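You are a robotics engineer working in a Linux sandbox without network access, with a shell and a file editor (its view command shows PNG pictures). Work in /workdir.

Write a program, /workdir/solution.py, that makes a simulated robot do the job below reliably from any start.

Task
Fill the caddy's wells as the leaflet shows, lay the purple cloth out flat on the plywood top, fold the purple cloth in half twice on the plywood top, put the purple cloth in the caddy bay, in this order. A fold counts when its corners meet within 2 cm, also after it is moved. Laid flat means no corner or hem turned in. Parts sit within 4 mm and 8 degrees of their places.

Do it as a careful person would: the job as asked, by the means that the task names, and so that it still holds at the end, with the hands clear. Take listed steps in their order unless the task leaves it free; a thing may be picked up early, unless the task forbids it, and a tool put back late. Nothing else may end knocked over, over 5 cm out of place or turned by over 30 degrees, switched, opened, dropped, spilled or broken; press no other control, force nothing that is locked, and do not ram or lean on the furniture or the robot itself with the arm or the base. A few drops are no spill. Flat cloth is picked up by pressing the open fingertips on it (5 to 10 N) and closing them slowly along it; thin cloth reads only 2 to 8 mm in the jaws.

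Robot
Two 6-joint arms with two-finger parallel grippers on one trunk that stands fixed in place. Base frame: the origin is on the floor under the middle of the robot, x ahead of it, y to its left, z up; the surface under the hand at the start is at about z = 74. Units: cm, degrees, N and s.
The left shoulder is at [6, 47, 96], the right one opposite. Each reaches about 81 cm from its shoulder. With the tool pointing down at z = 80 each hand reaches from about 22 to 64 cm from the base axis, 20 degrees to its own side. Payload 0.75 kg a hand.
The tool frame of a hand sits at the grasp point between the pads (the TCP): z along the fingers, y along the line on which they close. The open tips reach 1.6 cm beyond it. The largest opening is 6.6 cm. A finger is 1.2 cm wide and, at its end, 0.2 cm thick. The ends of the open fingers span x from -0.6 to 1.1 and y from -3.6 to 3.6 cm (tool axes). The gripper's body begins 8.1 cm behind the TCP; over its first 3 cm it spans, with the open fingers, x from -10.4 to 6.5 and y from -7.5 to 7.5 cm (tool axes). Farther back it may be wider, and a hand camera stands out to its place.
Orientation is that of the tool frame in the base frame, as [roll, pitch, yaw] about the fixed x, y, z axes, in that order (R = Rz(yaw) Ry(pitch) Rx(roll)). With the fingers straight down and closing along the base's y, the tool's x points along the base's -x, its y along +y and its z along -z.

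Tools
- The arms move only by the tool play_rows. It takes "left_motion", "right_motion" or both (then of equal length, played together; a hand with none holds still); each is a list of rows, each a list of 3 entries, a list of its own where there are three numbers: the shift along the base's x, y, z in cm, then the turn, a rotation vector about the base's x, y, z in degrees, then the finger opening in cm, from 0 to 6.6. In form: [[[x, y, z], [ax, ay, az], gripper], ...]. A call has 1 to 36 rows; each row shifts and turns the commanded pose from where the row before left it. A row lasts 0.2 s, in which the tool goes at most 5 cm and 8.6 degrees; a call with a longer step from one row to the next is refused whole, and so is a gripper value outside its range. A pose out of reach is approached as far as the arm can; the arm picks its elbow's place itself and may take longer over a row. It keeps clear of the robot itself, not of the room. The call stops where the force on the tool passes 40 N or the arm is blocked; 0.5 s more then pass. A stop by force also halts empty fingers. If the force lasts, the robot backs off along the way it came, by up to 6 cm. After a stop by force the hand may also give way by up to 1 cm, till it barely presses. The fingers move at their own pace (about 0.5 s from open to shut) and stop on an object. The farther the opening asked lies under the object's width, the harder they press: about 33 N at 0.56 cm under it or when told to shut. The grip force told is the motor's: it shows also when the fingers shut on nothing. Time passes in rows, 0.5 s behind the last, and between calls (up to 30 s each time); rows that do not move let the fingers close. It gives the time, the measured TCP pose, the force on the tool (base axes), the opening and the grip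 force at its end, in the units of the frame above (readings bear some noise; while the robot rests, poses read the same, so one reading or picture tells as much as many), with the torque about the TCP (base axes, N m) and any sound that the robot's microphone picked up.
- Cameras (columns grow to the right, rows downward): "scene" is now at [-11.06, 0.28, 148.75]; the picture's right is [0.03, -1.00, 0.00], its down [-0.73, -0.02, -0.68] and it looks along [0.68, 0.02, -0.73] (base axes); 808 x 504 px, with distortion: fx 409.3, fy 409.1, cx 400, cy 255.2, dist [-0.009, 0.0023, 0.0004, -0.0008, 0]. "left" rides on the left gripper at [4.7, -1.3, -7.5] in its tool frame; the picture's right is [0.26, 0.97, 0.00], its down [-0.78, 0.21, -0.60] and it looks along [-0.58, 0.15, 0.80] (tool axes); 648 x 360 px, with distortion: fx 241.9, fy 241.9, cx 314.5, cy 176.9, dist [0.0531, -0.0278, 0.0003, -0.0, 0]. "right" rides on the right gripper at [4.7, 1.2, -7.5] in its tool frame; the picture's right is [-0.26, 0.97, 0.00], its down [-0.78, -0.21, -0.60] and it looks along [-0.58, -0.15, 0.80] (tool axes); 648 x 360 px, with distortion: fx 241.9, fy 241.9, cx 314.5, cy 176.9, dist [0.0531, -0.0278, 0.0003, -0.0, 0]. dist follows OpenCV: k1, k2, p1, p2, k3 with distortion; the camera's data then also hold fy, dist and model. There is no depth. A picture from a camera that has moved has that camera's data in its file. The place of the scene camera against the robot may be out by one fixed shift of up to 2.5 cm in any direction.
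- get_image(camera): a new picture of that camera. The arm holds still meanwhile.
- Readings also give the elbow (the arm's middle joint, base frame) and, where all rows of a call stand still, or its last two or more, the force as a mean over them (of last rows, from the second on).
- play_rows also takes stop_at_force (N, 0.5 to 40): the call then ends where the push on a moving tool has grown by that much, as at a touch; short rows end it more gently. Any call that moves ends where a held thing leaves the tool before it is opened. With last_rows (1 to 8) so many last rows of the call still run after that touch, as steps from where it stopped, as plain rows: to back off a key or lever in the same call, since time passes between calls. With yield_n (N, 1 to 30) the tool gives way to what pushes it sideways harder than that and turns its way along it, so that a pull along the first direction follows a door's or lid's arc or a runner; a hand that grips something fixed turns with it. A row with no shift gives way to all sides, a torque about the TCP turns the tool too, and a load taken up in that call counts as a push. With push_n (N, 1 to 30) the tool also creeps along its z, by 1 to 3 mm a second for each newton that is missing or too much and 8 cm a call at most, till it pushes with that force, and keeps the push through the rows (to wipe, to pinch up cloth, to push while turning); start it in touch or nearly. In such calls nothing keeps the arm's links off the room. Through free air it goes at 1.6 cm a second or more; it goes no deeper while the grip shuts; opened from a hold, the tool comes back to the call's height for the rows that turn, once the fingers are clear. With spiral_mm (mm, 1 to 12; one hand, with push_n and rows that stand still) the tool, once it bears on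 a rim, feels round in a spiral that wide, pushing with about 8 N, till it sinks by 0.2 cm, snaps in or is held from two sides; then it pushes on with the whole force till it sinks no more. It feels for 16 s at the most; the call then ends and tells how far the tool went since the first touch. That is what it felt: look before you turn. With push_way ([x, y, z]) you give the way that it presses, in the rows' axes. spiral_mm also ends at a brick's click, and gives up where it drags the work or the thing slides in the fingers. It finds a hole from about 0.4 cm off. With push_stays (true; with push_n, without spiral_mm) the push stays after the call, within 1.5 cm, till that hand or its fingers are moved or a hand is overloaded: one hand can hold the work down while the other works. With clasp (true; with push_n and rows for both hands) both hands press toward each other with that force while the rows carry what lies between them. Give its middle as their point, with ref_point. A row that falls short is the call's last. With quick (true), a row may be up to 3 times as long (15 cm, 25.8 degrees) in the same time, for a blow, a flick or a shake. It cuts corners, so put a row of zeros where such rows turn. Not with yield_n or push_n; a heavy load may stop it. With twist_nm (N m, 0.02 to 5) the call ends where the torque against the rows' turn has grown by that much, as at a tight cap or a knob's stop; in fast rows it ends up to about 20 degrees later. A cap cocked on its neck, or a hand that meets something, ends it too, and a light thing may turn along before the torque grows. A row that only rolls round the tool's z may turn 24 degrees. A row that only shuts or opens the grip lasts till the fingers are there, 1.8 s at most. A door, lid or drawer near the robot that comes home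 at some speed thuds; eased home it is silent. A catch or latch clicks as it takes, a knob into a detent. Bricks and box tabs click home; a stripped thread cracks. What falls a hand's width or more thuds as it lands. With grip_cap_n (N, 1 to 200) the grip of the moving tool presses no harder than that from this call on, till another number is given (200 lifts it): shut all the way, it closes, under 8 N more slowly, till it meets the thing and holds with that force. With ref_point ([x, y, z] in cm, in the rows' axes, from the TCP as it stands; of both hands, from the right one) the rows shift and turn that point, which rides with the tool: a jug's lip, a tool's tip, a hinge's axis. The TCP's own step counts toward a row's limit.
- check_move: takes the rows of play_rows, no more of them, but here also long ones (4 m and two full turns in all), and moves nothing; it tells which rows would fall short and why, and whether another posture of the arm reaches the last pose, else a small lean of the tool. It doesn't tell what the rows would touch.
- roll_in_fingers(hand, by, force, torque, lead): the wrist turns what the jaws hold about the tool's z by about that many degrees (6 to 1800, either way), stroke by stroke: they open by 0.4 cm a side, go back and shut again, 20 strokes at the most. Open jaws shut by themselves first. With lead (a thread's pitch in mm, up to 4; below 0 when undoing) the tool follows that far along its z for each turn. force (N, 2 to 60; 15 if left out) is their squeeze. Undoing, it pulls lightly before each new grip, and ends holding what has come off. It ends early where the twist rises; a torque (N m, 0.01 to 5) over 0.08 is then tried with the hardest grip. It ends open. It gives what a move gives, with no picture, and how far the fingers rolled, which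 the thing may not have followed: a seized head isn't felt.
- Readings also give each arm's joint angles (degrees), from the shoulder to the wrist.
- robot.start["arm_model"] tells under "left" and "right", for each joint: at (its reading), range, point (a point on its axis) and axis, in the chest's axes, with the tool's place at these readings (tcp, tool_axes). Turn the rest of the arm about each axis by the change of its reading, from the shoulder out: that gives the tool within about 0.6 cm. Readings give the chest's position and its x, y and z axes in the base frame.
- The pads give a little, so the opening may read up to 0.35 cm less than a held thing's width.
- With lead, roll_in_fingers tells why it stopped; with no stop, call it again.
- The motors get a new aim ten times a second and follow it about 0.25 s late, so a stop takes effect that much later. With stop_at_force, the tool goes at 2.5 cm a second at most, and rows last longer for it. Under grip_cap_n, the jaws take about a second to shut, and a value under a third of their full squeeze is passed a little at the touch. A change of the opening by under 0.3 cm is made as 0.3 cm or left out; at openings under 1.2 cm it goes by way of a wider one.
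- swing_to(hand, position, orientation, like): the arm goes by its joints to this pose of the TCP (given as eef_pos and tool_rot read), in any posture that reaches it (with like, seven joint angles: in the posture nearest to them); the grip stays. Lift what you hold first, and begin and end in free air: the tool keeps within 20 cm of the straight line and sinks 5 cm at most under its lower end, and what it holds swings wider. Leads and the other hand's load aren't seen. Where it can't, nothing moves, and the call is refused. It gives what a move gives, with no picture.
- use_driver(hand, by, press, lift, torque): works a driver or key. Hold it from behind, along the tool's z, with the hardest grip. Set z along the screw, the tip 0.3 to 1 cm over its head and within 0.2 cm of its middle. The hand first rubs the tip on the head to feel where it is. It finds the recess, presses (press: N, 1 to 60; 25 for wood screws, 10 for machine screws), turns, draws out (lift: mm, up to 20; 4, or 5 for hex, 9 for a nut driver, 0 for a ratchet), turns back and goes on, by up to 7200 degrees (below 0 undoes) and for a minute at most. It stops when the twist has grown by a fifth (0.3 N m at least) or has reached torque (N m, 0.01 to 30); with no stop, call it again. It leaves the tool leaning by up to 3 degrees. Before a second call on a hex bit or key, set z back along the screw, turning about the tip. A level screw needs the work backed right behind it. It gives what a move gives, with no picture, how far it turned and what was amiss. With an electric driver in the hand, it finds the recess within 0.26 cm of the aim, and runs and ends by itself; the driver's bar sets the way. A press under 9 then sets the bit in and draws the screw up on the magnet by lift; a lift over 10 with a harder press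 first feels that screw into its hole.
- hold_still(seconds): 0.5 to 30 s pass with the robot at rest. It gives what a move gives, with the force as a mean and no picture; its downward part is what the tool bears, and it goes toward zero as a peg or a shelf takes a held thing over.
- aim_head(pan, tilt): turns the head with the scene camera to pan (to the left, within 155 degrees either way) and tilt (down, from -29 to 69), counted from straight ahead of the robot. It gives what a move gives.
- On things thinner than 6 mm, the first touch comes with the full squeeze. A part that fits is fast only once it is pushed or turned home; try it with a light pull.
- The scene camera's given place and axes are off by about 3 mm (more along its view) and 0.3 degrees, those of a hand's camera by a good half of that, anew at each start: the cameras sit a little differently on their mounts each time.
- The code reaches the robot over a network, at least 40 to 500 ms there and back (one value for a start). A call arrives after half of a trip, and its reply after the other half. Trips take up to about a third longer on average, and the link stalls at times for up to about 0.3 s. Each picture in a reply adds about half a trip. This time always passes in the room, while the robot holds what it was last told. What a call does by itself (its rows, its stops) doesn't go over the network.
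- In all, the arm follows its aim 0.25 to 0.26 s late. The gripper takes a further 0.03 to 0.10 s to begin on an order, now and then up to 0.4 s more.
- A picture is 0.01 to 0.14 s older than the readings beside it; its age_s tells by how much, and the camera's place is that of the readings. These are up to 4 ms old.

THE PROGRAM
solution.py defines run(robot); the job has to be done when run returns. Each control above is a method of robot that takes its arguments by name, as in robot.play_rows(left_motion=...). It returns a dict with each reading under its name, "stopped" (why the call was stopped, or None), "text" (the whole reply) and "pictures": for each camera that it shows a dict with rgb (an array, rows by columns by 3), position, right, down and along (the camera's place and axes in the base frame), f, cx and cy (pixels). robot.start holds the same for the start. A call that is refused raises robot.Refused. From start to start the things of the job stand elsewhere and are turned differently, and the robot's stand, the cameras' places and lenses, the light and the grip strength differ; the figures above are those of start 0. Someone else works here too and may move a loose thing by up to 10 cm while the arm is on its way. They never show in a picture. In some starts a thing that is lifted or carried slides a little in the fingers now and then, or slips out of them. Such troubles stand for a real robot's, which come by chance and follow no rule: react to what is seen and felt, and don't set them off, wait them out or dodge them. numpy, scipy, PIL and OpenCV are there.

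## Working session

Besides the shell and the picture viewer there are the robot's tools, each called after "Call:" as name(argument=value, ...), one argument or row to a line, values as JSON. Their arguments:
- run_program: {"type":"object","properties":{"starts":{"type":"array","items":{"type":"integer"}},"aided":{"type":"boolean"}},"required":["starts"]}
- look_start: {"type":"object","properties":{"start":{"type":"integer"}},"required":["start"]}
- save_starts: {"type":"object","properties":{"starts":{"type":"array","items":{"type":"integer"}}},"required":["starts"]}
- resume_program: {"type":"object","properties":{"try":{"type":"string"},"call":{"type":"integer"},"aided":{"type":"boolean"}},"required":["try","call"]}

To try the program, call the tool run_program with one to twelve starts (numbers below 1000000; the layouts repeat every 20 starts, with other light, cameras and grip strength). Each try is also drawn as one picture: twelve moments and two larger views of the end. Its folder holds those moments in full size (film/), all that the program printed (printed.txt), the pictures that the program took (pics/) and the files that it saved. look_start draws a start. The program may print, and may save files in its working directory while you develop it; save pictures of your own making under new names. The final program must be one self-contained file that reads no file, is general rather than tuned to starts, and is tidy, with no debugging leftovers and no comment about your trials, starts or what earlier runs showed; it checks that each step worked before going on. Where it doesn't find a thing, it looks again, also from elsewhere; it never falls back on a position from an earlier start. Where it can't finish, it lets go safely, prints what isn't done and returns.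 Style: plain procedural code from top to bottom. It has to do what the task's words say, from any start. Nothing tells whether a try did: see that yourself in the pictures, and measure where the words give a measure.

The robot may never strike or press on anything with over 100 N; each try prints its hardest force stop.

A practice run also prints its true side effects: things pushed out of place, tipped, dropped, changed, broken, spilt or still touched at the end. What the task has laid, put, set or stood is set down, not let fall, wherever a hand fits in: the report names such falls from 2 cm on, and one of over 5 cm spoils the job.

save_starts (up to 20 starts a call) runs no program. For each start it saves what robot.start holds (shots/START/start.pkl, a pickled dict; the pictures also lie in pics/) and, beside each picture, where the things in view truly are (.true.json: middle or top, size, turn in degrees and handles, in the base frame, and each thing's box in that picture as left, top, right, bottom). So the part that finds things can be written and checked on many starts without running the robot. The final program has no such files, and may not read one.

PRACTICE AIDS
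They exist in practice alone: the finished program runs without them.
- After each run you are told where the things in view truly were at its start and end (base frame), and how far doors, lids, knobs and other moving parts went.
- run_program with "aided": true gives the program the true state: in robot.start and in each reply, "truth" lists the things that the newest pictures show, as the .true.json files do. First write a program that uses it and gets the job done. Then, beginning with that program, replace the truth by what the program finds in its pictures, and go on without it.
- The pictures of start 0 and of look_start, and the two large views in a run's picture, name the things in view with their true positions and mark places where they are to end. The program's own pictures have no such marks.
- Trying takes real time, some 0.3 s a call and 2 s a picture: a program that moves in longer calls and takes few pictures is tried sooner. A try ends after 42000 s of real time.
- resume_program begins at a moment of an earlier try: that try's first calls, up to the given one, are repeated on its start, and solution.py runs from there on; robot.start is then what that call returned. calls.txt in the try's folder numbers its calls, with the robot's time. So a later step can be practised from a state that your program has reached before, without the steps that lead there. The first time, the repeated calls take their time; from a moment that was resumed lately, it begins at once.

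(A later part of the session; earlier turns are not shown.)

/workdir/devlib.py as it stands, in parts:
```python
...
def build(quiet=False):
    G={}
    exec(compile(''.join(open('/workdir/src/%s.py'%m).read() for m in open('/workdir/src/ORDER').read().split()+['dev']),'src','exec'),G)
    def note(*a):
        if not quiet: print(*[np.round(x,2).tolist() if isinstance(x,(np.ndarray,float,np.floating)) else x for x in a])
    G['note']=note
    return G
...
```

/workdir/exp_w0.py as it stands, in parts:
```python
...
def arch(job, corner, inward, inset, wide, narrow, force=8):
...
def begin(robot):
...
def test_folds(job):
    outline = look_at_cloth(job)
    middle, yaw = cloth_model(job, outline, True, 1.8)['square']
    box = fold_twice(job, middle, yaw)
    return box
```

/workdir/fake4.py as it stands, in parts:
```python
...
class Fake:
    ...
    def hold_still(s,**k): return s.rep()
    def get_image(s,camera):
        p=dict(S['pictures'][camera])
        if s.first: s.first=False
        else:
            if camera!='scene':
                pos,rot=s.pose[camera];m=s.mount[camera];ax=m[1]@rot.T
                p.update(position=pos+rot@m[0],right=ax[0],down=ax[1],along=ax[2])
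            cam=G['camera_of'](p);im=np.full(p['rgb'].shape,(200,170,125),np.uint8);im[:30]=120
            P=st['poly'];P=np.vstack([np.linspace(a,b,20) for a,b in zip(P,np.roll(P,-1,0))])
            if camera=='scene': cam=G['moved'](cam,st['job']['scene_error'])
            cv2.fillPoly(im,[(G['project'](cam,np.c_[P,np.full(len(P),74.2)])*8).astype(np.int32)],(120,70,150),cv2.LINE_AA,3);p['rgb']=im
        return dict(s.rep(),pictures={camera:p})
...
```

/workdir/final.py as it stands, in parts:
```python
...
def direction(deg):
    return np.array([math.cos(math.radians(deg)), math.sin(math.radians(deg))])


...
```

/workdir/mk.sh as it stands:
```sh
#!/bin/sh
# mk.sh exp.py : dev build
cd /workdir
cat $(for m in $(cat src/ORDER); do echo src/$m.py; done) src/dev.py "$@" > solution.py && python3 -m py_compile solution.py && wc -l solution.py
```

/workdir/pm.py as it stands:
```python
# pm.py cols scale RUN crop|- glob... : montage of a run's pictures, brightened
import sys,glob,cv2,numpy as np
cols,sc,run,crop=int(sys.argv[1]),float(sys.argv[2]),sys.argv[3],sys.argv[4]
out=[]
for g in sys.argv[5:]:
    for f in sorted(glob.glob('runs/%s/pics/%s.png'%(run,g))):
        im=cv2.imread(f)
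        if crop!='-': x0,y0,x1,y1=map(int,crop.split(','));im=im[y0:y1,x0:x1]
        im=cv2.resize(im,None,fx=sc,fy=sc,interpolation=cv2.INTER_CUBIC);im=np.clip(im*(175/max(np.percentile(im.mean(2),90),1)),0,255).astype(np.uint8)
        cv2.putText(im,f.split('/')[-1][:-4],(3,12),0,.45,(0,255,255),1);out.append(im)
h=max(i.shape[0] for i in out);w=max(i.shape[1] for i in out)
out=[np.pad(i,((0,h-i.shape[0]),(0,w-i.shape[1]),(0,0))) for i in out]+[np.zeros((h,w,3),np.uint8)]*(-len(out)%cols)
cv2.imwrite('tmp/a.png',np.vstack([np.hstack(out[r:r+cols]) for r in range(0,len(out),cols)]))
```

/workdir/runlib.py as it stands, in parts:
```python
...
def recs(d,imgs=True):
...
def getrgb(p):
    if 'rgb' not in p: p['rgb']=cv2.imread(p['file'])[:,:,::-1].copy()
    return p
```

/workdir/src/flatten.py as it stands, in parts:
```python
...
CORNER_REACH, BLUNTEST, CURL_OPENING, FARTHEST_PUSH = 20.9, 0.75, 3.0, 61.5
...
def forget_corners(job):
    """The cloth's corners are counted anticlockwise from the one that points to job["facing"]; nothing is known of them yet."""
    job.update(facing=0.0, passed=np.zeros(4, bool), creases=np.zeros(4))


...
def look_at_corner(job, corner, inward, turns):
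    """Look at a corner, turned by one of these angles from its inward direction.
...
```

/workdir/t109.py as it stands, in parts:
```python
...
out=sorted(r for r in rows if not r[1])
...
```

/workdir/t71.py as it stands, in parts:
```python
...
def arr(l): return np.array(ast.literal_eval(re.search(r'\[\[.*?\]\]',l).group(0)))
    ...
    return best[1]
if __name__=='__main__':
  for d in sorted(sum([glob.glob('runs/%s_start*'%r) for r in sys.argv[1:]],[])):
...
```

Call:
resume_program(
  try="050_start155",
  call=400,
  aided=true,
)

```text
start 155: the program crashed; ended at 849 s after 14 calls; force stops 0; side effects: none; picture: runs/062_start155/film.png
truly, at the start (base frame, cm): wax tin middle [23.5, -53.4, 76.4], turned 83.0 degrees; pocket lube can middle [28.8, -39.9, 79.6], turned -173.0 degrees; tyre sealant bottle middle [49.7, -50.3, 78.6], turned 140.0 degrees; chrome polish bottle middle [44.2, -39.8, 78.9], turned -99.0 degrees; visor spray bottle middle [51.2, -35.8, 79.0], turned 10.0 degrees; touch-up paint bottle middle [27.0, -30.3, 77.4], turned -88.0 degrees; spare bulb case middle [55.4, -43.7, 76.9], turned -121.0 degrees; purple cloth middle [36.0, 13.9, 76.1], its own corners [[31.0, 13.5, 74.1], [34.5, 4.4, 74.1], [29.8, 14.0, 76.4], [45.8, 21.8, 74.1]], 19% lying open; plywood top top [51.0, -5.0, 74.0], turned -90.0 degrees; caddy bay top [29.6, -15.0, 74.4], turned -90.0 degrees; care kit caddy middle [36.0, -15.0, 75.5], turned -90.0 degrees; leaflet middle [71.9, -16.2, 87.3], turned -87.0 degrees
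truly, at the end (base frame, cm): wax tin middle [48.9, -8.6, 76.8], turned -131.0 degrees; pocket lube can middle [49.3, -15.7, 80.0], turned -162.0 degrees; tyre sealant bottle middle [49.3, -22.2, 79.0], turned -91.0 degrees; chrome polish bottle middle [42.6, -8.1, 79.3], turned -90.0 degrees; visor spray bottle middle [42.9, -14.0, 79.4], turned -65.0 degrees; touch-up paint bottle middle [42.9, -18.7, 77.8], turned -43.0 degrees; spare bulb case middle [42.8, -23.1, 77.3], turned -90.0 degrees; purple cloth middle [35.3, 16.6, 74.2], its own corners [[52.1, 4.9, 74.1], [23.8, -0.6, 74.1], [18.2, 28.5, 74.1], [46.5, 33.0, 74.2]], 98% lying open; plywood top top [51.0, -5.0, 74.0], turned -90.0 degrees; caddy bay top [29.7, -14.9, 74.4], turned -90.0 degrees
Traceback (most recent call last):
  File "solution.py", line 3288, in run
    arch(job, sight[0], sight[1], 0.8, 6.0, 2.2)
              ~~~~~^^^
TypeError: 'NoneType' object is not subscriptable
```

```bash
cd /workdir && grep -E "ARCH|true|GAPS|hang 1|laid|corner|open|shut|arc" runs/062_start155/log.txt | cut -c1-200; python3 pm.py 3 0.7 062_start155 - '4[5-8]*_left'
```

```text
[3 832 3] corner [45.47, 33.8] -121.49 short 0.3 view 60.0 True
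[3 832 3]    true D off 0.32 high 0.0 [-0.29, 0.13]
[3 832 3] ARCH 0.14 [0.0, 0.0, -1.0]
[9 840 16] ARCHED opening 2.16 outer from corner [3.75, 1.0] top 76.1
[9 840 16]    true D off 0.75 high -0.1 [0.01, 0.75]
[14 849 29] corner [46.55, 33.77] -121.84 short 0.75 view 90.0 True
[14 849 29]    true D off 0.98 high 0.1 [-0.97, -0.14]
```

View /workdir/tmp/a.png

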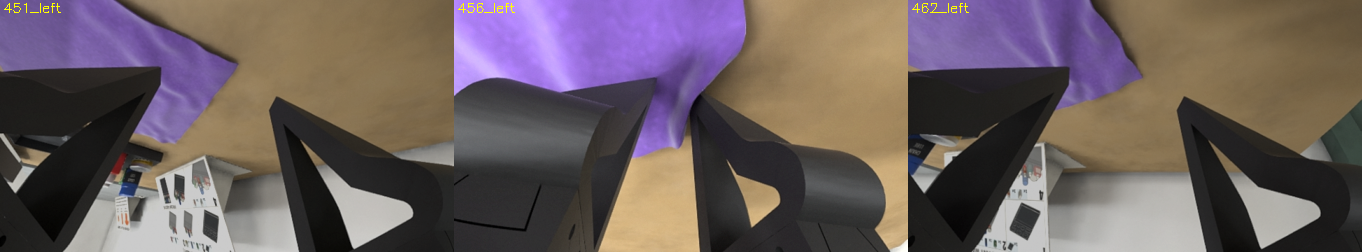

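```bash
cd /workdir && cat > exp_w1.py <<'E'


def run(robot):
    job = begin(robot)
    forget_corners(job)
    middle, yaw = np.array([33.61232492, 16.70117204]), 11.0
    for facing in (yaw + 45, yaw - 45):
        sight = look_at_corner(job, middle + CORNER_REACH * direction(facing), facing + 180, range(-180, 180, 15))
        arch(job, sight[0], sight[1], 0.8, 6.0, 1.2)
        look_at_corner(job, sight[0], sight[1], range(-180, 180, 15))
    test_folds(job)
E
./mk.sh tmp/resB.py exp_w0.py exp_w1.py
```

```text
3290 solution.py
```

Call:
resume_program(
  try="050_start155",
  call=400,
  aided=true,
)

```text
start 155: the program ran to its end; ended at 998 s after 84 calls; force stops 0; side effects: none; picture: runs/063_start155/film.png
truly, at the start (base frame, cm): wax tin middle [23.5, -53.4, 76.4], turned 83.0 degrees; pocket lube can middle [28.8, -39.9, 79.6], turned -173.0 degrees; tyre sealant bottle middle [49.7, -50.3, 78.6], turned 140.0 degrees; chrome polish bottle middle [44.2, -39.8, 78.9], turned -99.0 degrees; visor spray bottle middle [51.2, -35.8, 79.0], turned 10.0 degrees; touch-up paint bottle middle [27.0, -30.3, 77.4], turned -88.0 degrees; spare bulb case middle [55.4, -43.7, 76.9], turned -121.0 degrees; purple cloth middle [36.0, 13.9, 76.1], its own corners [[31.0, 13.5, 74.1], [34.5, 4.4, 74.1], [29.8, 14.0, 76.4], [45.8, 21.8, 74.1]], 19% lying open; plywood top top [51.0, -5.0, 74.0], turned -90.0 degrees; caddy bay top [29.6, -15.0, 74.4], turned -90.0 degrees; care kit caddy middle [36.0, -15.0, 75.5], turned -90.0 degrees; leaflet middle [71.9, -16.2, 87.3], turned -87.0 degrees
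truly, at the end (base frame, cm): wax tin middle [48.9, -8.6, 76.8], turned -131.0 degrees; pocket lube can middle [49.3, -15.7, 80.0], turned -162.0 degrees; tyre sealant bottle middle [49.3, -22.2, 79.0], turned -91.0 degrees; chrome polish bottle middle [42.6, -8.1, 79.3], turned -90.0 degrees; visor spray bottle middle [42.9, -14.0, 79.4], turned -65.0 degrees; touch-up paint bottle middle [42.9, -18.7, 77.8], turned -43.0 degrees; spare bulb case middle [42.8, -23.1, 77.3], turned -90.0 degrees; purple cloth middle [35.9, 38.4, 74.5], its own corners [[42.2, 31.9, 74.5], [42.4, 31.9, 74.3], [42.5, 30.7, 75.2], [42.8, 30.8, 74.8]], 26% lying open; plywood top top [51.0, -5.0, 74.0], turned -90.0 degrees; caddy bay top [29.7, -14.9, 74.4], turned -90.0 degrees
```

```bash
cd /workdir && grep -E "ARCH|true|GAPS|hang 1|laid|corner|open|shut|arc" runs/063_start155/log.txt | cut -c1-200; python3 pm.py 3 0.7 063_start155 - '4[5-8]*_left'
```

```text
[3 832 3] corner [45.47, 33.7] -121.73 short 0.18 view 60.0 True
[3 832 3]    true D off 0.37 high 0.0 [-0.29, 0.23]
[3 832 3] ARCH 0.15 [0.0, 0.0, -1.0]
[9 841 16] ARCHED opening 1.2 outer from corner [4.61, 1.03] top 76.2
[9 841 16]    true D off 0.70 high -0.1 [-0.04, 0.69]
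[14 849 29] corner [46.3, 33.93] -118.49 short 0.55 view 105.0 True
[14 849 29]    true D off 0.69 high 0.2 [-0.62, -0.3]
[16 852 31] corner [51.79, 5.28] 144.36 short 0.49 view 165.0 True
[16 852 31]    true A off 0.62 high 0.0 [-0.52, 0.35]
[16 852 31] ARCH 11.11 [-0.06, -0.12, -0.99]
[22 862 43] ARCHED opening 1.12 outer from corner [4.52, 0.18] top 76.5
[22 862 43]    true A off 1.11 high 0.0 [1.06, -0.34]
[28 872 56] corner [51.61, 4.22] 141.13 short 0.93 view 105.0 True
[28 872 56]    true A off 1.10 high 0.1 [-0.84, 0.71]
[30 876 60] GAPS flat [27.0, 29.0, 28.5, 29.5, 40.0, 40.6] [[50.8, 4.9, 74.2], [24.3, -0.4, 74.1], [18.5, 28.5, 74.1], [47.1, 33.2, 74.3]] top 75.6
[35 890 68] SPOT right [37.88, 3.63] to corners [12.96, 14.18, 31.57, 30.99]
[35 890 68] SPOT left [33.31, 30.05] to corners [30.59, 31.73, 14.92, 14.12]
[43 912 120] FLAPS hang 1 left tip [51.3, 31.2, 89.2] hold 0.22 C[-1.1, 1.5, 1.4] D[-1.1, 0.7, 1.9] top 90.3
[43 912 120] FLAPS hang 1 right tip [51.0, 4.7, 88.2] hold 0.22 A[2.2, -0.9, 1.8] B[1.6, -0.0, 1.4] top 90.3
[44 916 129] FLAPS laid 1 left tip [28.8, 31.4, 75.2] hold 0.22 C[12.3, 1.8, 0.0] D[12.5, 1.2, 0.3] top 76.1
[44 916 129] FLAPS laid 1 right tip [28.7, 4.6, 74.8] hold 0.22 A[13.1, -1.2, 0.4] B[13.2, -1.3, 0.2] top 76.1
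[49 929 142] GAPS fold1 [0.2, 0.7, 29.0, 29.7, 29.6, 29.1] [[41.8, 3.4, 74.5], [41.9, 3.3, 74.3], [41.3, 33.0, 74.1], [41.4, 32.4, 74.4]] top 75.4
[58 951 170] overhang 1.76 -0.74 seen 2.18
[58 951 170] GAPS shoved [0.2, 0.7, 29.0, 29.6, 29.5, 29.1] [[41.3, 32.8, 74.5], [41.5, 32.7, 74.4], [41.6, 62.3, 73.8], [41.8, 61.8, 74.2]] top 75.3
[64 965 187] overhang 1.85 -1.21 seen 2.38
[64 965 187] GAPS shoved [0.2, 0.7, 29.0, 29.7, 29.6, 29.1] [[41.3, 32.9, 74.5], [41.5, 32.8, 74.4], [41.9, 62.5, 73.9], [42.0, 61.9, 74.3]] top 75.3
[70 973 193] FLAPS open left tip [37.3, 59.9, 75.0] hold 5.94 A[4.5, -26.9, 0.4] B[4.7, -27.0, 0.3] C[4.5, 2.7, -0.2] D[4.6, 2.1, 0.2] top 75.3
[73 981 208] FLAPS shut left tip [37.3, 60.4, 74.7] hold 0.31 A[4.6, -27.4, 0.4] B[4.8, -27.5, 0.3] C[4.5, 2.3, -0.1] D[5.0, 1.6, 0.4] top 75.4
[76 986 221] FLAPS arc 2 left tip [37.2, 47.2, 85.1] hold 0.28 A[4.4, -14.2, 0.4] B[4.6, -14.3, 0.2] C[4.4, 1.4, 12.8] D[5.1, 1.0, 11.6] top 86.9
[80 991 240] FLAPS laid 2 left tip [36.8, 33.4, 75.7] hold 0.28 A[4.5, -0.8, 0.5] B[4.7, -0.8, 0.3] C[4.7, -2.0, 2.3] D[4.9, -1.9, 1.1] top 76.8
[84 998 249] GAPS fold2 [0.3, 0.5, 1.3, 1.5, 1.4, 1.3] [[41.3, 32.5, 74.5], [41.5, 32.5, 74.3], [41.6, 31.3, 75.2], [41.9, 31.4, 74.8]] top 75.7
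```

View /workdir/tmp/a.png

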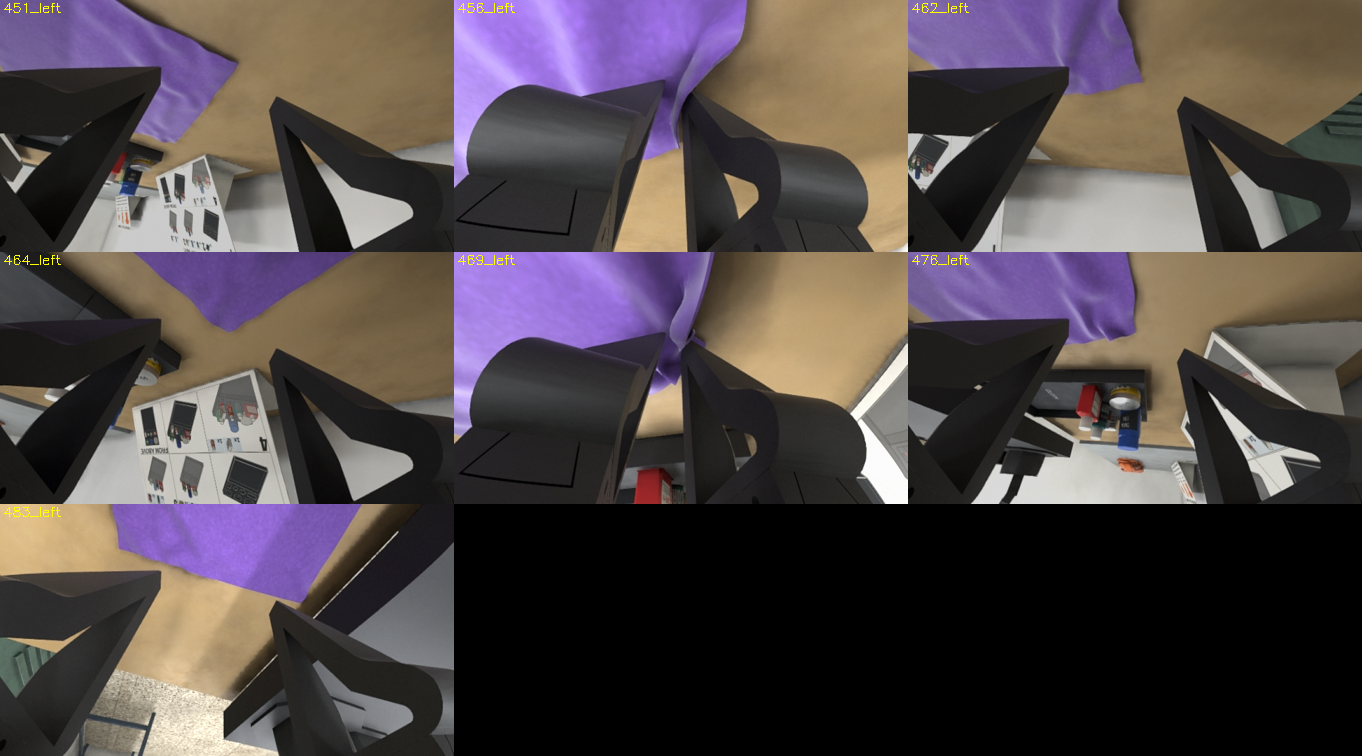

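```bash
cd /workdir && cat > t113.py <<'E'
# t113.py batch.. : the four corners (NR FR FL NL) from their mean after fold 1 / fold 2 / at the end, in the packet's axes (x across, y outward along), and the worst gap 3D/2D
import re,ast,glob,sys,numpy as np
from t71 import arr
G=[]
for d in sorted(sum([glob.glob('runs/%s_start*'%r) for r in sys.argv[1:]],[])):
    L=open(d+'/log.txt').read().split('\n');st={};pos={}
    for l in L:
        if 'GAPS flat' in l:
            c=arr(l);m=c.mean(0);pos={('F' if c[i,0]>m[0] else 'N')+('L' if c[i,1]>m[1] else 'R'):i for i in range(4)};st={}
        for t in ('fold1','fold2','end'):
            if 'GAPS '+t in l: st[t]=arr(l)
    if len(st)<3 or len(pos)<4: continue
    o=[pos[p] for p in ('NR','FR','FL','NL')];out=d[9+5:]
    f=st['fold1'][o];out+=' R(%4.1f %4.1f) L(%4.1f %4.1f)'%(f[1,0]-f[0,0],f[0,1]-f[1,1],f[2,0]-f[3,0],f[2,1]-f[3,1])
    g=[]
    for t,sx,sy in(('fold2',1,-1),('end',-1,1)):
        c=st[t][o];c=(c-c[:2].mean(0))*[sx,sy,1]
        D=np.linalg.norm(c[:,None]-c,axis=2).max();E=np.linalg.norm((c[:,None]-c)[...,:2],axis=2).max();g+=[D,E]
        out+=' | x %s y %s z %s %.1f/%.1f%s'%(*[' '.join('%4.1f'%v for v in c[1:,k]) for k in range(3)],D,E,'*' if D>2.0 else ' ')
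    print(out);G.append(g)
G=np.array(G);print(len(G),'fail 3D',((G[:,0]>2)|(G[:,2]>2)).sum(),'2D',((G[:,1]>2)|(G[:,3]>2)).sum(),np.median(G,0).round(2))
E
python3 t113.py 041 044 045 058
```

```text
101 R( 0.0  0.3) L( 0.2 -0.7) | x  0.0 -1.3  0.0 y  0.2 -2.2 -0.4 z  0.0  0.2  0.2 2.7/2.7* | x -0.0 -0.7  0.6 y  0.2 -1.9 -1.1 z  0.0  0.4  0.8 2.1/2.1*
103 R( 0.8 -0.5) L( 0.7  0.2) | x  0.5  0.4 -0.2 y -0.2  1.3  0.5 z  0.0 -0.6  0.2 1.6/1.5  | x  0.4  0.4  0.1 y -0.1  0.2 -1.1 z  0.0 -0.1  0.8 1.7/1.5 
107 R( 0.9  0.6) L( 0.6 -0.3) | x  0.1 -0.1 -0.9 y  0.3  1.2  1.3 z  0.2  0.3  0.3 1.9/1.8  | x  0.1  0.1 -0.4 y  0.2  0.4  0.2 z  0.0  0.5  0.5 0.8/0.7 
109 R( 0.6 -0.3) L( 0.9  0.3) | x  0.3  0.6 -0.2 y -0.1  0.7  0.4 z  0.1  0.2  0.4 1.1/1.1  | x  0.3  0.6  0.1 y -0.1  0.0 -0.8 z  0.1  0.4  0.6 1.2/1.0 
112 R(29.1  3.5) L(28.6 -3.9) | x 14.5 18.5 -10.1 y  1.8 -26.8 -30.8 z  0.0 -0.1  0.0 41.5/41.5* | x  2.2 31.1 21.9 y 14.6  9.9 -14.6 z  0.0  0.0  0.2 41.3/41.3*
113 R( 0.5  0.0) L( 0.5  0.0) | x  0.3  0.1 -0.3 y -0.0  0.4  0.1 z  0.0  0.1  0.5 0.8/0.6  | x  0.2  0.2 -0.0 y  0.0 -0.1 -0.8 z  0.0  0.2  0.5 1.0/0.9 
115 R(-0.3 -0.4) L( 1.5  1.5) | x  0.0  0.5 -0.9 y -0.0  0.2 -1.4 z  0.1  0.5  0.5 2.1/2.1* | x  0.2  0.6 -0.6 y -0.1 -0.3 -2.8 z  0.0  0.5  0.5 3.1/3.0*
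116 R( 0.4 -0.1) L( 0.6 -0.1) | x  0.2  0.2 -0.2 y -0.0  0.7  0.5 z  0.1  0.1  0.3 0.8/0.8  | x  0.1  0.4  0.2 y -0.0 -0.0 -0.5 z  0.0  0.2  0.5 0.8/0.7 
119 R( 0.5  0.1) L( 0.3 -0.3) | x  0.2 -0.2 -0.6 y  0.1  1.3  1.4 z  0.1 -0.1  0.1 1.5/1.5  | x  0.2 -0.0 -0.1 y  0.1  0.7  0.3 z  0.0  0.2  0.4 0.8/0.8 
140 R( 0.1  0.0) L( 1.2  1.5) | x  0.1 -0.4 -1.5 y -0.0  0.4 -1.4 z  0.1  0.4  0.4 2.1/2.1* | x  0.1 -0.4 -1.1 y  0.1  0.1 -2.1 z  0.1  0.4  0.4 2.5/2.5*
141 R( 0.4  0.4) L( 0.6 -0.2) | x  0.2 -0.0 -0.4 y  0.1  0.9  0.6 z  0.1 -0.1  0.6 1.1/1.1  | x  0.1  0.1 -0.4 y  0.1  0.4  0.0 z  0.3  0.9  0.9 1.4/0.6 
142 R( 0.4 -0.8) L( 0.5  0.4) | x  0.3  0.1 -0.3 y -0.4  0.9  0.2 z  0.3  0.3  0.4 1.3/1.3  | x  0.4  0.6  0.2 y -0.3  0.0 -0.7 z  0.2  0.5  0.6 1.5/1.2 
143 R( 1.2 -0.1) L( 0.3 -0.2) | x  0.6  0.3  0.0 y -0.0  0.9  1.0 z  0.0  0.5  0.6 1.4/1.3  | x  0.5  0.1  0.1 y -0.0  0.3 -0.1 z  0.0  0.6  0.6 1.1/1.1 
144 R( 0.6  0.5) L( 0.6 -0.4) | x  0.2  0.1 -0.3 y  0.2  1.4  1.2 z  0.2  0.1  0.3 1.7/1.6  | x  0.2  0.2  0.2 y  0.3  0.8  0.3 z  0.2  0.4  0.5 1.3/1.2 
145 R( 2.5 -0.3) L( 0.4  0.1) | x  1.1  0.4  0.1 y -0.2  1.0  0.6 z  0.0  0.1  1.0 2.3/2.3* | x  1.0  0.2  0.1 y -0.3  0.1 -0.9 z  0.0  0.3  0.8 2.1/2.1*
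146 R( 0.3  0.1) L( 0.7  0.2) | x  0.2  0.1 -0.5 y  0.1  0.4 -0.1 z  0.1  0.7  0.7 1.0/0.8  | x  0.1  0.1 -0.0 y  0.0 -0.1 -1.1 z  0.1  0.7  0.8 1.4/1.1 
147 R( 0.1 -0.2) L( 0.8 -0.1) | x  0.1  0.3 -0.5 y -0.0  1.5  1.5 z  0.1  0.0  0.3 1.6/1.6  | x  0.2  0.7  0.5 y  0.0  0.4 -0.2 z  0.0  0.2  0.5 0.9/0.9 
148 R( 0.3  0.2) L( 0.7 -0.3) | x  0.1  0.8  0.5 y  0.1  0.8  0.6 z  0.0  0.1  0.4 1.3/1.3  | x  0.1  0.9  0.7 y  0.1  0.0 -0.4 z  0.0  0.2  0.5 1.0/0.9 
149 R( 0.2 -0.4) L( 0.7  0.3) | x  0.1  0.0 -0.5 y -0.2  0.7  0.2 z  0.1  0.1  0.4 0.9/0.9  | x  0.2  0.6  0.8 y -0.0 -0.5 -1.9 z  0.0  0.2  0.5 2.2/2.1*
150 R( 0.1  0.0) L( 0.9 -0.5) | x  0.0 -0.1 -1.0 y  0.1  0.6  0.7 z  0.0  0.0  0.8 1.5/1.2  | x  0.1 -0.1 -0.3 y  0.0 -0.1 -0.8 z  0.0  0.2  0.9 1.2/0.9 
152 R( 0.7  0.5) L( 0.5 -0.6) | x  0.4  0.3 -0.1 y  0.3  0.7  0.8 z  0.0  0.7  0.7 1.4/1.2  | x  0.4  0.4  0.2 y  0.2  0.2 -0.2 z  0.0  0.6  0.7 1.0/0.9 
153 R( 0.1 -0.1) L( 0.5  0.0) | x  0.1  0.0 -0.4 y -0.1  0.8  0.5 z  0.1  0.3  0.4 0.9/0.9  | x  0.1  0.1  0.4 y -0.0  0.2 -1.0 z  0.0  0.3  0.4 1.3/1.2 
154 R(-2.6 -0.4) L( 0.6 -0.4) | x -1.4  0.9  0.4 y  0.2  0.1 -0.1 z  0.0  0.3  0.8 2.7/2.7* | x -1.2  1.8  1.9 y  0.0 -0.8 -1.8 z  0.0  0.4  0.5 3.7/3.7*
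155 R(-0.1  0.2) L(-1.1 -1.7) | x -0.0 -1.3 -0.2 y  0.1 -0.6  1.2 z  0.1  1.2  2.0 2.5/2.1* | x -0.0 -1.8  0.2 y  0.2 -1.5 -0.0 z  0.0  1.1  1.9 2.6/2.4*
156 R( 0.0 -0.2) L( 0.6  0.1) | x  0.0  0.0 -0.6 y -0.0  0.9  0.6 z  0.1  0.2  0.4 0.9/0.9  | x  0.1  0.1 -0.3 y -0.1 -0.4 -1.2 z  0.1  0.3  0.4 1.3/1.2 
157 R( 0.3 -0.1) L( 0.2 -0.2) | x  0.1 -0.9 -0.2 y -0.0 -1.2 -0.3 z  0.2  2.1  2.9 3.1/1.6* | x  0.1 -0.7  0.1 y  0.0 -2.0 -1.3 z  0.1  2.0  2.9 3.4/2.2*
158 R( 1.8  1.7) L( 0.5 -0.4) | x  0.9  0.9  0.4 y  0.8  1.8  1.9 z  0.0  0.4  0.6 3.2/3.2* | x  0.9  0.8  0.8 y  0.8  0.9  0.5 z  0.1  0.4  0.5 2.5/2.4*
159 R( 0.4  0.2) L( 0.4 -0.2) | x  0.1  0.5  0.1 y  0.0  0.5  0.2 z  0.1  0.5  1.2 1.4/0.9  | x  0.2  0.6  0.7 y  0.1 -0.2 -0.8 z  0.1  0.6  1.2 1.8/1.2 
160 R(-0.2 -0.6) L( 0.4 -0.1) | x  0.1 -0.2 -0.8 y -0.2  0.2 -0.1 z  0.1  0.5  1.4 1.7/0.9  | x  0.1 -0.1 -0.5 y -0.2 -0.6 -1.3 z  0.0  0.6  1.2 1.9/1.5 
161 R( 0.5  0.0) L( 0.5 -0.6) | x  0.2  0.0 -0.4 y -0.0  0.8  0.9 z  0.0  0.2  0.5 1.2/1.1  | x  0.2  0.1  0.1 y  0.0 -0.2 -0.5 z  0.1  0.2  0.4 0.8/0.6 
162 R( 0.2  0.2) L( 0.6 -0.4) | x  0.1 -0.6 -0.9 y  0.1  0.6  0.6 z  0.1  0.0  0.3 1.1/1.1  | x  0.1 -0.3 -0.1 y  0.0 -0.1 -0.4 z  0.1  0.2  0.6 0.8/0.4 
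163 R( 0.3 -0.1) L( 0.5  0.1) | x  0.1  0.4  0.2 y -0.0  1.2  0.5 z  0.1  0.3  0.9 1.4/1.3  | x  0.1  1.3  1.4 y -0.1 -0.4 -1.6 z  0.1  0.3  0.9 2.5/2.3*
165 R( 0.2 -0.5) L( 0.7  0.0) | x  0.1 -0.2 -1.4 y -0.2  1.2  1.1 z  0.2 -0.3  0.3 2.0/2.0  | x  0.2 -0.2 -0.9 y -0.2  0.6  0.1 z  0.1 -0.2  0.6 1.3/1.2 
168 R( 0.7 -0.6) L( 0.3  0.2) | x  0.3  0.8  0.4 y -0.0 -0.6 -1.2 z  0.0  0.0  0.9 1.8/1.5  | x  0.3  0.9  1.1 y  0.0 -1.1 -2.4 z  0.0  0.0  1.0 3.0/2.8*
169 R( 0.3  0.0) L( 0.3 -0.2) | x  0.2  0.6 -0.1 y -0.0  0.9  0.9 z  0.1  0.2  1.6 1.9/1.1  | x  0.0  0.6  0.0 y  0.0  0.5  0.2 z  0.1  0.2  1.6 1.7/0.9 
171 R(-0.9 -0.8) L( 0.5  0.5) | x -0.2  0.5  0.0 y -0.4  0.8  0.4 z  0.1  2.0  2.2 2.3/1.3* | x -0.1  0.8  0.4 y -0.2 -0.1 -0.7 z  0.1  1.9  2.1 2.4/0.9*
172 R(-0.1 -0.7) L( 0.6  0.2) | x  0.1  0.1 -0.4 y -0.1  0.5 -0.0 z  0.4  0.4  0.6 1.0/0.7  | x  0.1 -0.0  0.1 y -0.1  0.2 -1.2 z  0.4  0.5  0.7 1.7/1.4 
174 R(-1.2  0.5) L( 0.6 -0.6) | x -0.5  0.9  0.6 y  0.2 -0.2 -0.1 z  0.1  0.2  0.4 1.5/1.5  | x -0.5  0.7  0.7 y  0.4 -0.6 -0.9 z  0.1  0.3  0.5 1.8/1.8 
177 R( 0.3  0.6) L( 0.8 -0.6) | x  0.1  0.5 -0.2 y  0.3  0.7  0.7 z  0.0  0.2  1.3 1.7/1.2  | x  0.1  0.6  0.1 y  0.2  0.3  0.2 z  0.0  0.2  1.2 1.4/0.9 
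178 R(-0.6  0.5) L( 0.1 -1.0) | x -0.3 -1.6 -0.4 y  0.1 -1.0  0.4 z  0.0  0.1  0.1 2.1/2.1* | x -0.3 -1.5  0.1 y  0.2 -1.4 -0.6 z  0.0  0.0  0.2 2.2/2.2*
180 R(-0.6  0.5) L( 0.2 -0.6) | x -0.3 -0.3 -0.4 y  0.2  0.1  0.2 z  0.0  0.8  0.9 1.3/0.8  | x -0.1 -0.2  0.1 y  0.2 -0.4 -0.8 z  0.0  1.0  0.9 1.3/1.0 
183 R( 0.6  0.4) L( 0.6 -0.3) | x  0.3  0.0 -0.2 y  0.1  1.4  0.9 z  0.0  0.2  0.4 1.6/1.6  | x  0.3  0.1  0.1 y  0.0  0.6  0.0 z  0.0  0.2  0.5 0.8/0.8 
42 fail 3D 14 2D 13 [1.55 1.31 1.44 1.21]
```

```bash
cd /workdir && cat t86.py; cat runlib.py | head -60; sed -n 1,139p src/camera.py
```

```text
# t86.py scale cols cam run:rec,... : whole pictures (last picture of that camera at or before the record)
import sys,cv2,numpy as np
from runlib import *
ims=[];sc=float(sys.argv[1]);cols=int(sys.argv[2]);cam=sys.argv[3]
for a in sys.argv[4:]:
    d,ks=a.split(':'); R=recs('runs/'+d,False)
    for k in map(int,ks.split(',')):
        while cam not in R[k]['reply']['pictures']: k-=1
        im=cv2.imread(R[k]['reply']['pictures'][cam]['file'])
        im=cv2.resize(im,None,fx=sc,fy=sc,interpolation=cv2.INTER_CUBIC); im=np.clip(im*(190/np.percentile(im.mean(2),90)),0,255).astype(np.uint8)
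        cv2.putText(im,'%s %d'%(d[-3:],k),(3,14),0,.5,(0,255,255),1); ims.append(im)
ims+=[np.zeros_like(ims[0])]*(-len(ims)%cols)
cv2.imwrite('tmp/a.png',np.vstack([np.hstack(ims[i:i+cols]) for i in range(0,len(ims),cols)]))
import pickle,glob,cv2,numpy as np,os
def recs(d,imgs=True):
    out=[]
    with open(d+'/rec.pkl','rb') as f:
        while True:
            try: out.append(pickle.load(f))
            except Exception: break
    for cam in ('scene','left','right'):
        files=sorted(glob.glob(f'{d}/pics/*_{cam}.png'),key=lambda s:int(os.path.basename(s).split('_')[0]))
        rs=[r for r in out if cam in r['reply']['pictures']]
        if len(files)>len(rs): files=files[-len(rs):] if rs else []
        for r,f in zip(rs,files):
            r['reply']['pictures'][cam]['file']=f
            if imgs: r['reply']['pictures'][cam]['rgb']=cv2.imread(f)[:,:,::-1].copy()
    return out
def getrgb(p):
    if 'rgb' not in p: p['rgb']=cv2.imread(p['file'])[:,:,::-1].copy()
    return p


# ----------------------------------------------------------------- cameras

def camera_of(picture):
    """The picture with its camera's place and axes as arrays."""
    axes = np.array([picture["right"], picture["down"], picture["along"]], float)
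    u, _, vt = np.linalg.svd(axes)
    return {"rgb": picture["rgb"], "pos": np.array(picture["position"], float), "axes": u @ vt,
            "f": np.array([picture["f"], picture.get("fy", picture["f"])], float),
            "centre": np.array([picture["cx"], picture["cy"]], float),
            "dist": np.array(picture.get("dist", np.zeros(5)), float)}


def distort(cam, x, y):
    k1, k2, p1, p2, k3 = cam["dist"]
    r2 = np.minimum(x * x + y * y, 2.6)
    gain = 1 + r2 * (k1 + r2 * (k2 + r2 * k3))
    return (x * gain + 2 * p1 * x * y + p2 * (r2 + 2 * x * x),
            y * gain + p1 * (r2 + 2 * y * y) + 2 * p2 * x * y)


def project(cam, points):
    local = (np.asarray(points, float) - cam["pos"]) @ cam["axes"].T
    depth = np.maximum(local[..., 2], 0.3)
    return np.stack(distort(cam, local[..., 0] / depth, local[..., 1] / depth), -1) * cam["f"] + cam["centre"]


def rays(cam, pixels):
    seen = (np.asarray(pixels, float) - cam["centre"]) / cam["f"]
    x, y = seen[..., 0], seen[..., 1]
    for _ in range(8):
        dx, dy = distort(cam, x, y)
        x, y = x + seen[..., 0] - dx, y + seen[..., 1] - dy
    return np.stack([x, y, np.ones_like(x)], -1) @ cam["axes"]


def on_plane(cam, pixels, z):
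    """Where the pixels' rays meet the level plane at height z."""
    way = rays(cam, pixels)
    return cam["pos"] + way * ((z - cam["pos"][2]) / np.minimum(way[..., 2], -1e-3))[..., None]


def sample(image, pixels):
    pixels = np.asarray(pixels, np.float32)
    flat = pixels.reshape(-1, 2)
    padded = np.zeros((-(-len(flat) // 1024) * 1024, 2), np.float32)
    padded[:len(flat)] = flat
    values = cv2.remap(image, padded.reshape(-1, 1024, 2), None, cv2.INTER_LINEAR, borderMode=cv2.BORDER_REPLICATE)
    return values.reshape((-1,) + image.shape[2:])[:len(flat)].reshape(pixels.shape[:-1] + image.shape[2:])


def in_picture(cam, pixels, margin=2):
    rows, cols = cam["rgb"].shape[:2]
    u, v = pixels[..., 0], pixels[..., 1]
    return (u >= margin) & (u <= cols - 1 - margin) & (v >= margin) & (v <= rows - 1 - margin)


def moved(cam, change):
    """The camera shifted (cm) and turned about its own place (degrees)."""
    return dict(cam, pos=cam["pos"] + change[:3], axes=cam["axes"] @ rot_vec(change[3:]).T)


FINGER_SHAPES = ([(0.0, -0.2, 1.75), (1.3, -0.2, 1.75), (0.0, 0.3, 1.75), (1.3, 0.3, 1.75), (2.5, 0.2, -4.0),
                  (2.5, 2.2, -4.0), (-0.5, -0.1, -4.0), (-0.5, 2.2, -4.0)],
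                 [(2.5, 0.2, -3.9), (2.5, 2.6, -3.9), (-0.5, -0.1, -3.9), (-0.5, 2.6, -3.9), (3.1, 0.2, -4.9),
                  (3.1, 2.8, -4.9), (2.9, 0.2, -6.3), (2.9, 2.8, -6.3), (-1.5, -0.1, -7.5), (-1.5, 2.8, -7.5)])


def blot(mask, cam, corners, grow=0):
    """Mark in mask what the convex body with these corners covers."""
    corners = np.asarray(corners, float)
    depth = (corners - cam["pos"]) @ cam["axes"][2]
    if depth.max() < 0.3:
        return
    hull = cv2.convexHull(np.clip(project(cam, corners), -3000, 3000).round().astype(np.int32))
    cv2.fillConvexPoly(mask, hull, 1)
    if grow:
        cv2.polylines(mask, [hull], True, 1, 2 * grow)


def finger_mask(cam, pos, rot, opening):
    mask = np.zeros(cam["rgb"].shape[:2], np.uint8)
    for side in (-1, 1):
        for shape in FINGER_SHAPES:
            corners = (np.array(shape) + [0, opening / 2, 0]) * [1, side, 1]
            blot(mask, cam, pos + corners @ rot.T, 3)
    return mask


def visible(cam, pixels):
    """Which pixels lie in the picture and are not hidden."""
    seen = in_picture(cam, pixels, 3)
    if "hidden" in cam:
        u, v = np.where(seen[..., None], pixels, 0).round().astype(int).T
        seen &= cam["hidden"][v, u].T == 0
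    return seen


def edge_pixels(cam, edges):
    """Pixels of model edge points, and their normals in the picture."""
    pixels = project(cam, edges[:, :3])
    along = project(cam, edges[:, :3] + 0.02 * edges[:, 3:6]) - pixels
    normal = np.stack([along[:, 1], -along[:, 0]], 1) / np.maximum(np.linalg.norm(along, axis=1), 1e-9)[:, None]
    outward = project(cam, edges[:, :3] + 0.02 * edges[:, 6:9]) - pixels
    return pixels, normal * np.sign(np.sum(normal * outward, 1))[:, None]


def profiles(image, pixels, normals, reach):
    """The image's values across each edge point, in half-pixel steps, averaged a little along the edge."""
    steps = np.arange(-reach - 1, reach + 1.01, 0.5)
    line = pixels[:, None] + normals[:, None] * steps[:, None]
    side = normals[:, None, ::-1] * [1, -1]
    return steps[2:-2], sum(sample(image, line + k * side) for k in (-1, 0, 1)) / 3


def best_peak(steps, strength):
    """Place and height of the strongest inner peak of each row, nearer peaks preferred."""
    inner = strength[:, 1:-1]
    peaks = np.where((inner >= strength[:, :-2]) & (inner >= strength[:, 2:]), inner, 0)
    best = np.argmax(peaks * (1 - 0.5 * (steps[1:-1] / steps[-1]) ** 2), 1)
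    rows = np.arange(len(best))
    before, top, after = strength[rows, best], strength[rows, best + 1], strength[rows, best + 2]
    fine = np.clip(0.5 * (after - before) / np.maximum(2 * top - before - after, 1e-6), -0.5, 0.5)
    return steps[best + 1] + 0.5 * fine, peaks[rows, best]


def solve_edges(pixels_of, values, goal, normals, weights, information, middle, scale):
    """Robust Gauss-Newton: bring the model's pixels onto the found edges, under a Gaussian prior."""
    for _ in range(3):
        now = pixels_of(values)
        miss = np.sum((goal - now) * normals, 1)
        slopes = np.stack([np.sum((pixels_of(values + 1e-3 * e) - now) * normals, 1) / 1e-3
                           for e in np.eye(len(values))], 1)
        trust = weights / (1 + (miss / scale) ** 2) ** 2
        gained = slopes.T @ (slopes * trust[:, None])
        values = values + np.linalg.solve(gained + information,
                                          slopes.T @ (trust * miss) + information @ (middle - values))
    return values, gained, miss
```

```bash
cd /workdir && sed -n 1,30p t109.py; cat > t114.py <<'E'
# rectified views of the flat cloth (last pictures before fold 1), in the cloth's own axes: A top-left, B top-right, C bottom-right
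import re,sys,glob,cv2,numpy as np,math
from runlib import *
from t71 import arr
G={}
exec('\n'.join(open('src/%s.py'%m).read() for m in('base','camera')),G)
def rect(p,c):
    cam=G['camera_of'](dict(p,rgb=getrgb(p)))
    u=np.linspace(-0.1,1.1,181);U,V=np.meshgrid(u,u)
    P=(c[0]*((1-U)*(1-V))[...,None]+c[1]*(U*(1-V))[...,None]+c[2]*(U*V)[...,None]+c[3]*((1-U)*V)[...,None]);P[...,2]=74.2
    px=G['project'](cam,P);im=G['sample'](cam['rgb'],px);im[~G['in_picture'](cam,px)]=0
    return im
def views(d):
    R=recs(d,False);L=open(d+'/log.txt').read().split('\n')
    l=[l for l in L if 'GAPS flat' in l]
    if not l: return None
    k=int(l[0][1:].split()[0]);c=arr(l[0]);out=[]
    for cam,rng in(('left',range(k,k+12)),('right',range(k,k+12)),('scene',range(k,0,-1))):
        j=[j for j in rng if cam in R[j]['reply']['pictures'] and R[j]['name']=='get_image'][0]
        out.append(rect(R[j]['reply']['pictures'][cam],c))
    return out
if __name__=='__main__':
    ims=[]
    for d in sorted(sum([glob.glob('runs/%s_start*'%r) for r in sys.argv[1:]],[])):
        v=views(d)
        if v is None: continue
        for im in v:
            g=im.astype(np.float32).mean(2);m=(im[...,2].astype(int)-im[...,1]>25)
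            mu=np.median(g[m]) if m.any() else 100
            o=np.clip(128+(g/mu-1)*500,0,255)*m;cv2.putText(o,d[-3:],(2,12),0,.4,255);ims.append(o.astype(np.uint8))
    ims+=[0*ims[0]]*(-len(ims)%9)
    cv2.imwrite('tmp/a.png',np.vstack([np.hstack(ims[i:i+9]) for i in range(0,len(ims),9)]))
E
python3 t114.py 045 058
```

```text
# corner inspections: short vs truth
import sys,glob,re
rows=[]
for b in sys.argv[1:]:
    for d in sorted(glob.glob('runs/%s_*'%b)):
        L=open(d+'/log.txt').read().split('\n')
        for i,l in enumerate(L):
            m=re.search(r'corner \[.*short (\S+) view (\S+) (\w+)',l)
            if m and i+1<len(L):
                t=re.search(r'true (\w) off (\S+) high (\S+)',L[i+1])
                if t and m.group(3)=='True': rows.append((float(m.group(1)),abs(float(m.group(2)))>120,t.group(1),float(t.group(2)),float(t.group(3)),d[-3:]))
out=sorted(r for r in rows if not r[1])
print(len(out))
import numpy as np
print(np.histogram([r[0] for r in out],np.arange(0,1.3,0.1))[0])
for r in out:
    if r[0]>0.55 or r[3]>1.1 or r[4]>0.8: print(r)
print('inside'); print([r for r in sorted(rows) if r[1]])Traceback (most recent call last):
  File "/workdir/t114.py", line 25, in <module>
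    v=views(d)
  File "/workdir/t114.py", line 20, in views
    out.append(rect(R[j]['reply']['pictures'][cam],c))
               ~~~~^^^^^^^^^^^^^^^^^^^^^^^^^^^^^^^^^^
  File "/workdir/t114.py", line 11, in rect
    px=G['project'](cam,P);im=G['sample'](cam['rgb'],px);im[~G['in_picture'](cam,px)]=0
                              ~~~~~~~~~~~^^^^^^^^^^^^^^^
  File "<string>", line 240, in sample
cv2.error: OpenCV(4.12.0) :-1: error: (-5:Bad argument) in function 'remap'
> Overload resolution failed:
>  - src is not a numpy array, neither a scalar
>  - Expected Ptr<cv::UMat> for argument 'src'
```

View /workdir/tmp/a.png

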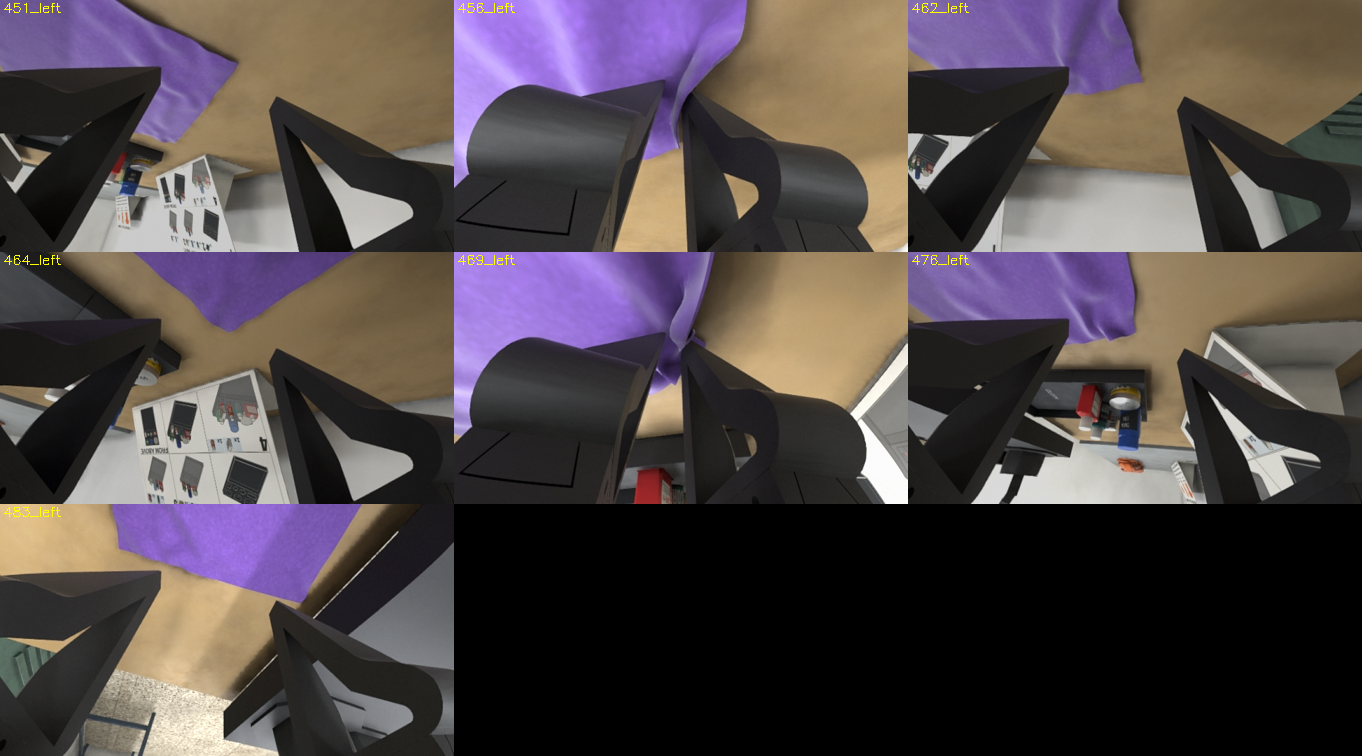

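```bash
cd /workdir && sed -i "s/cam=G\['camera_of'\](dict(p,rgb=getrgb(p)))/cam=G['camera_of'](getrgb(p))/" t114.py && python3 t114.py 045 058
```

```text
(no output)
```

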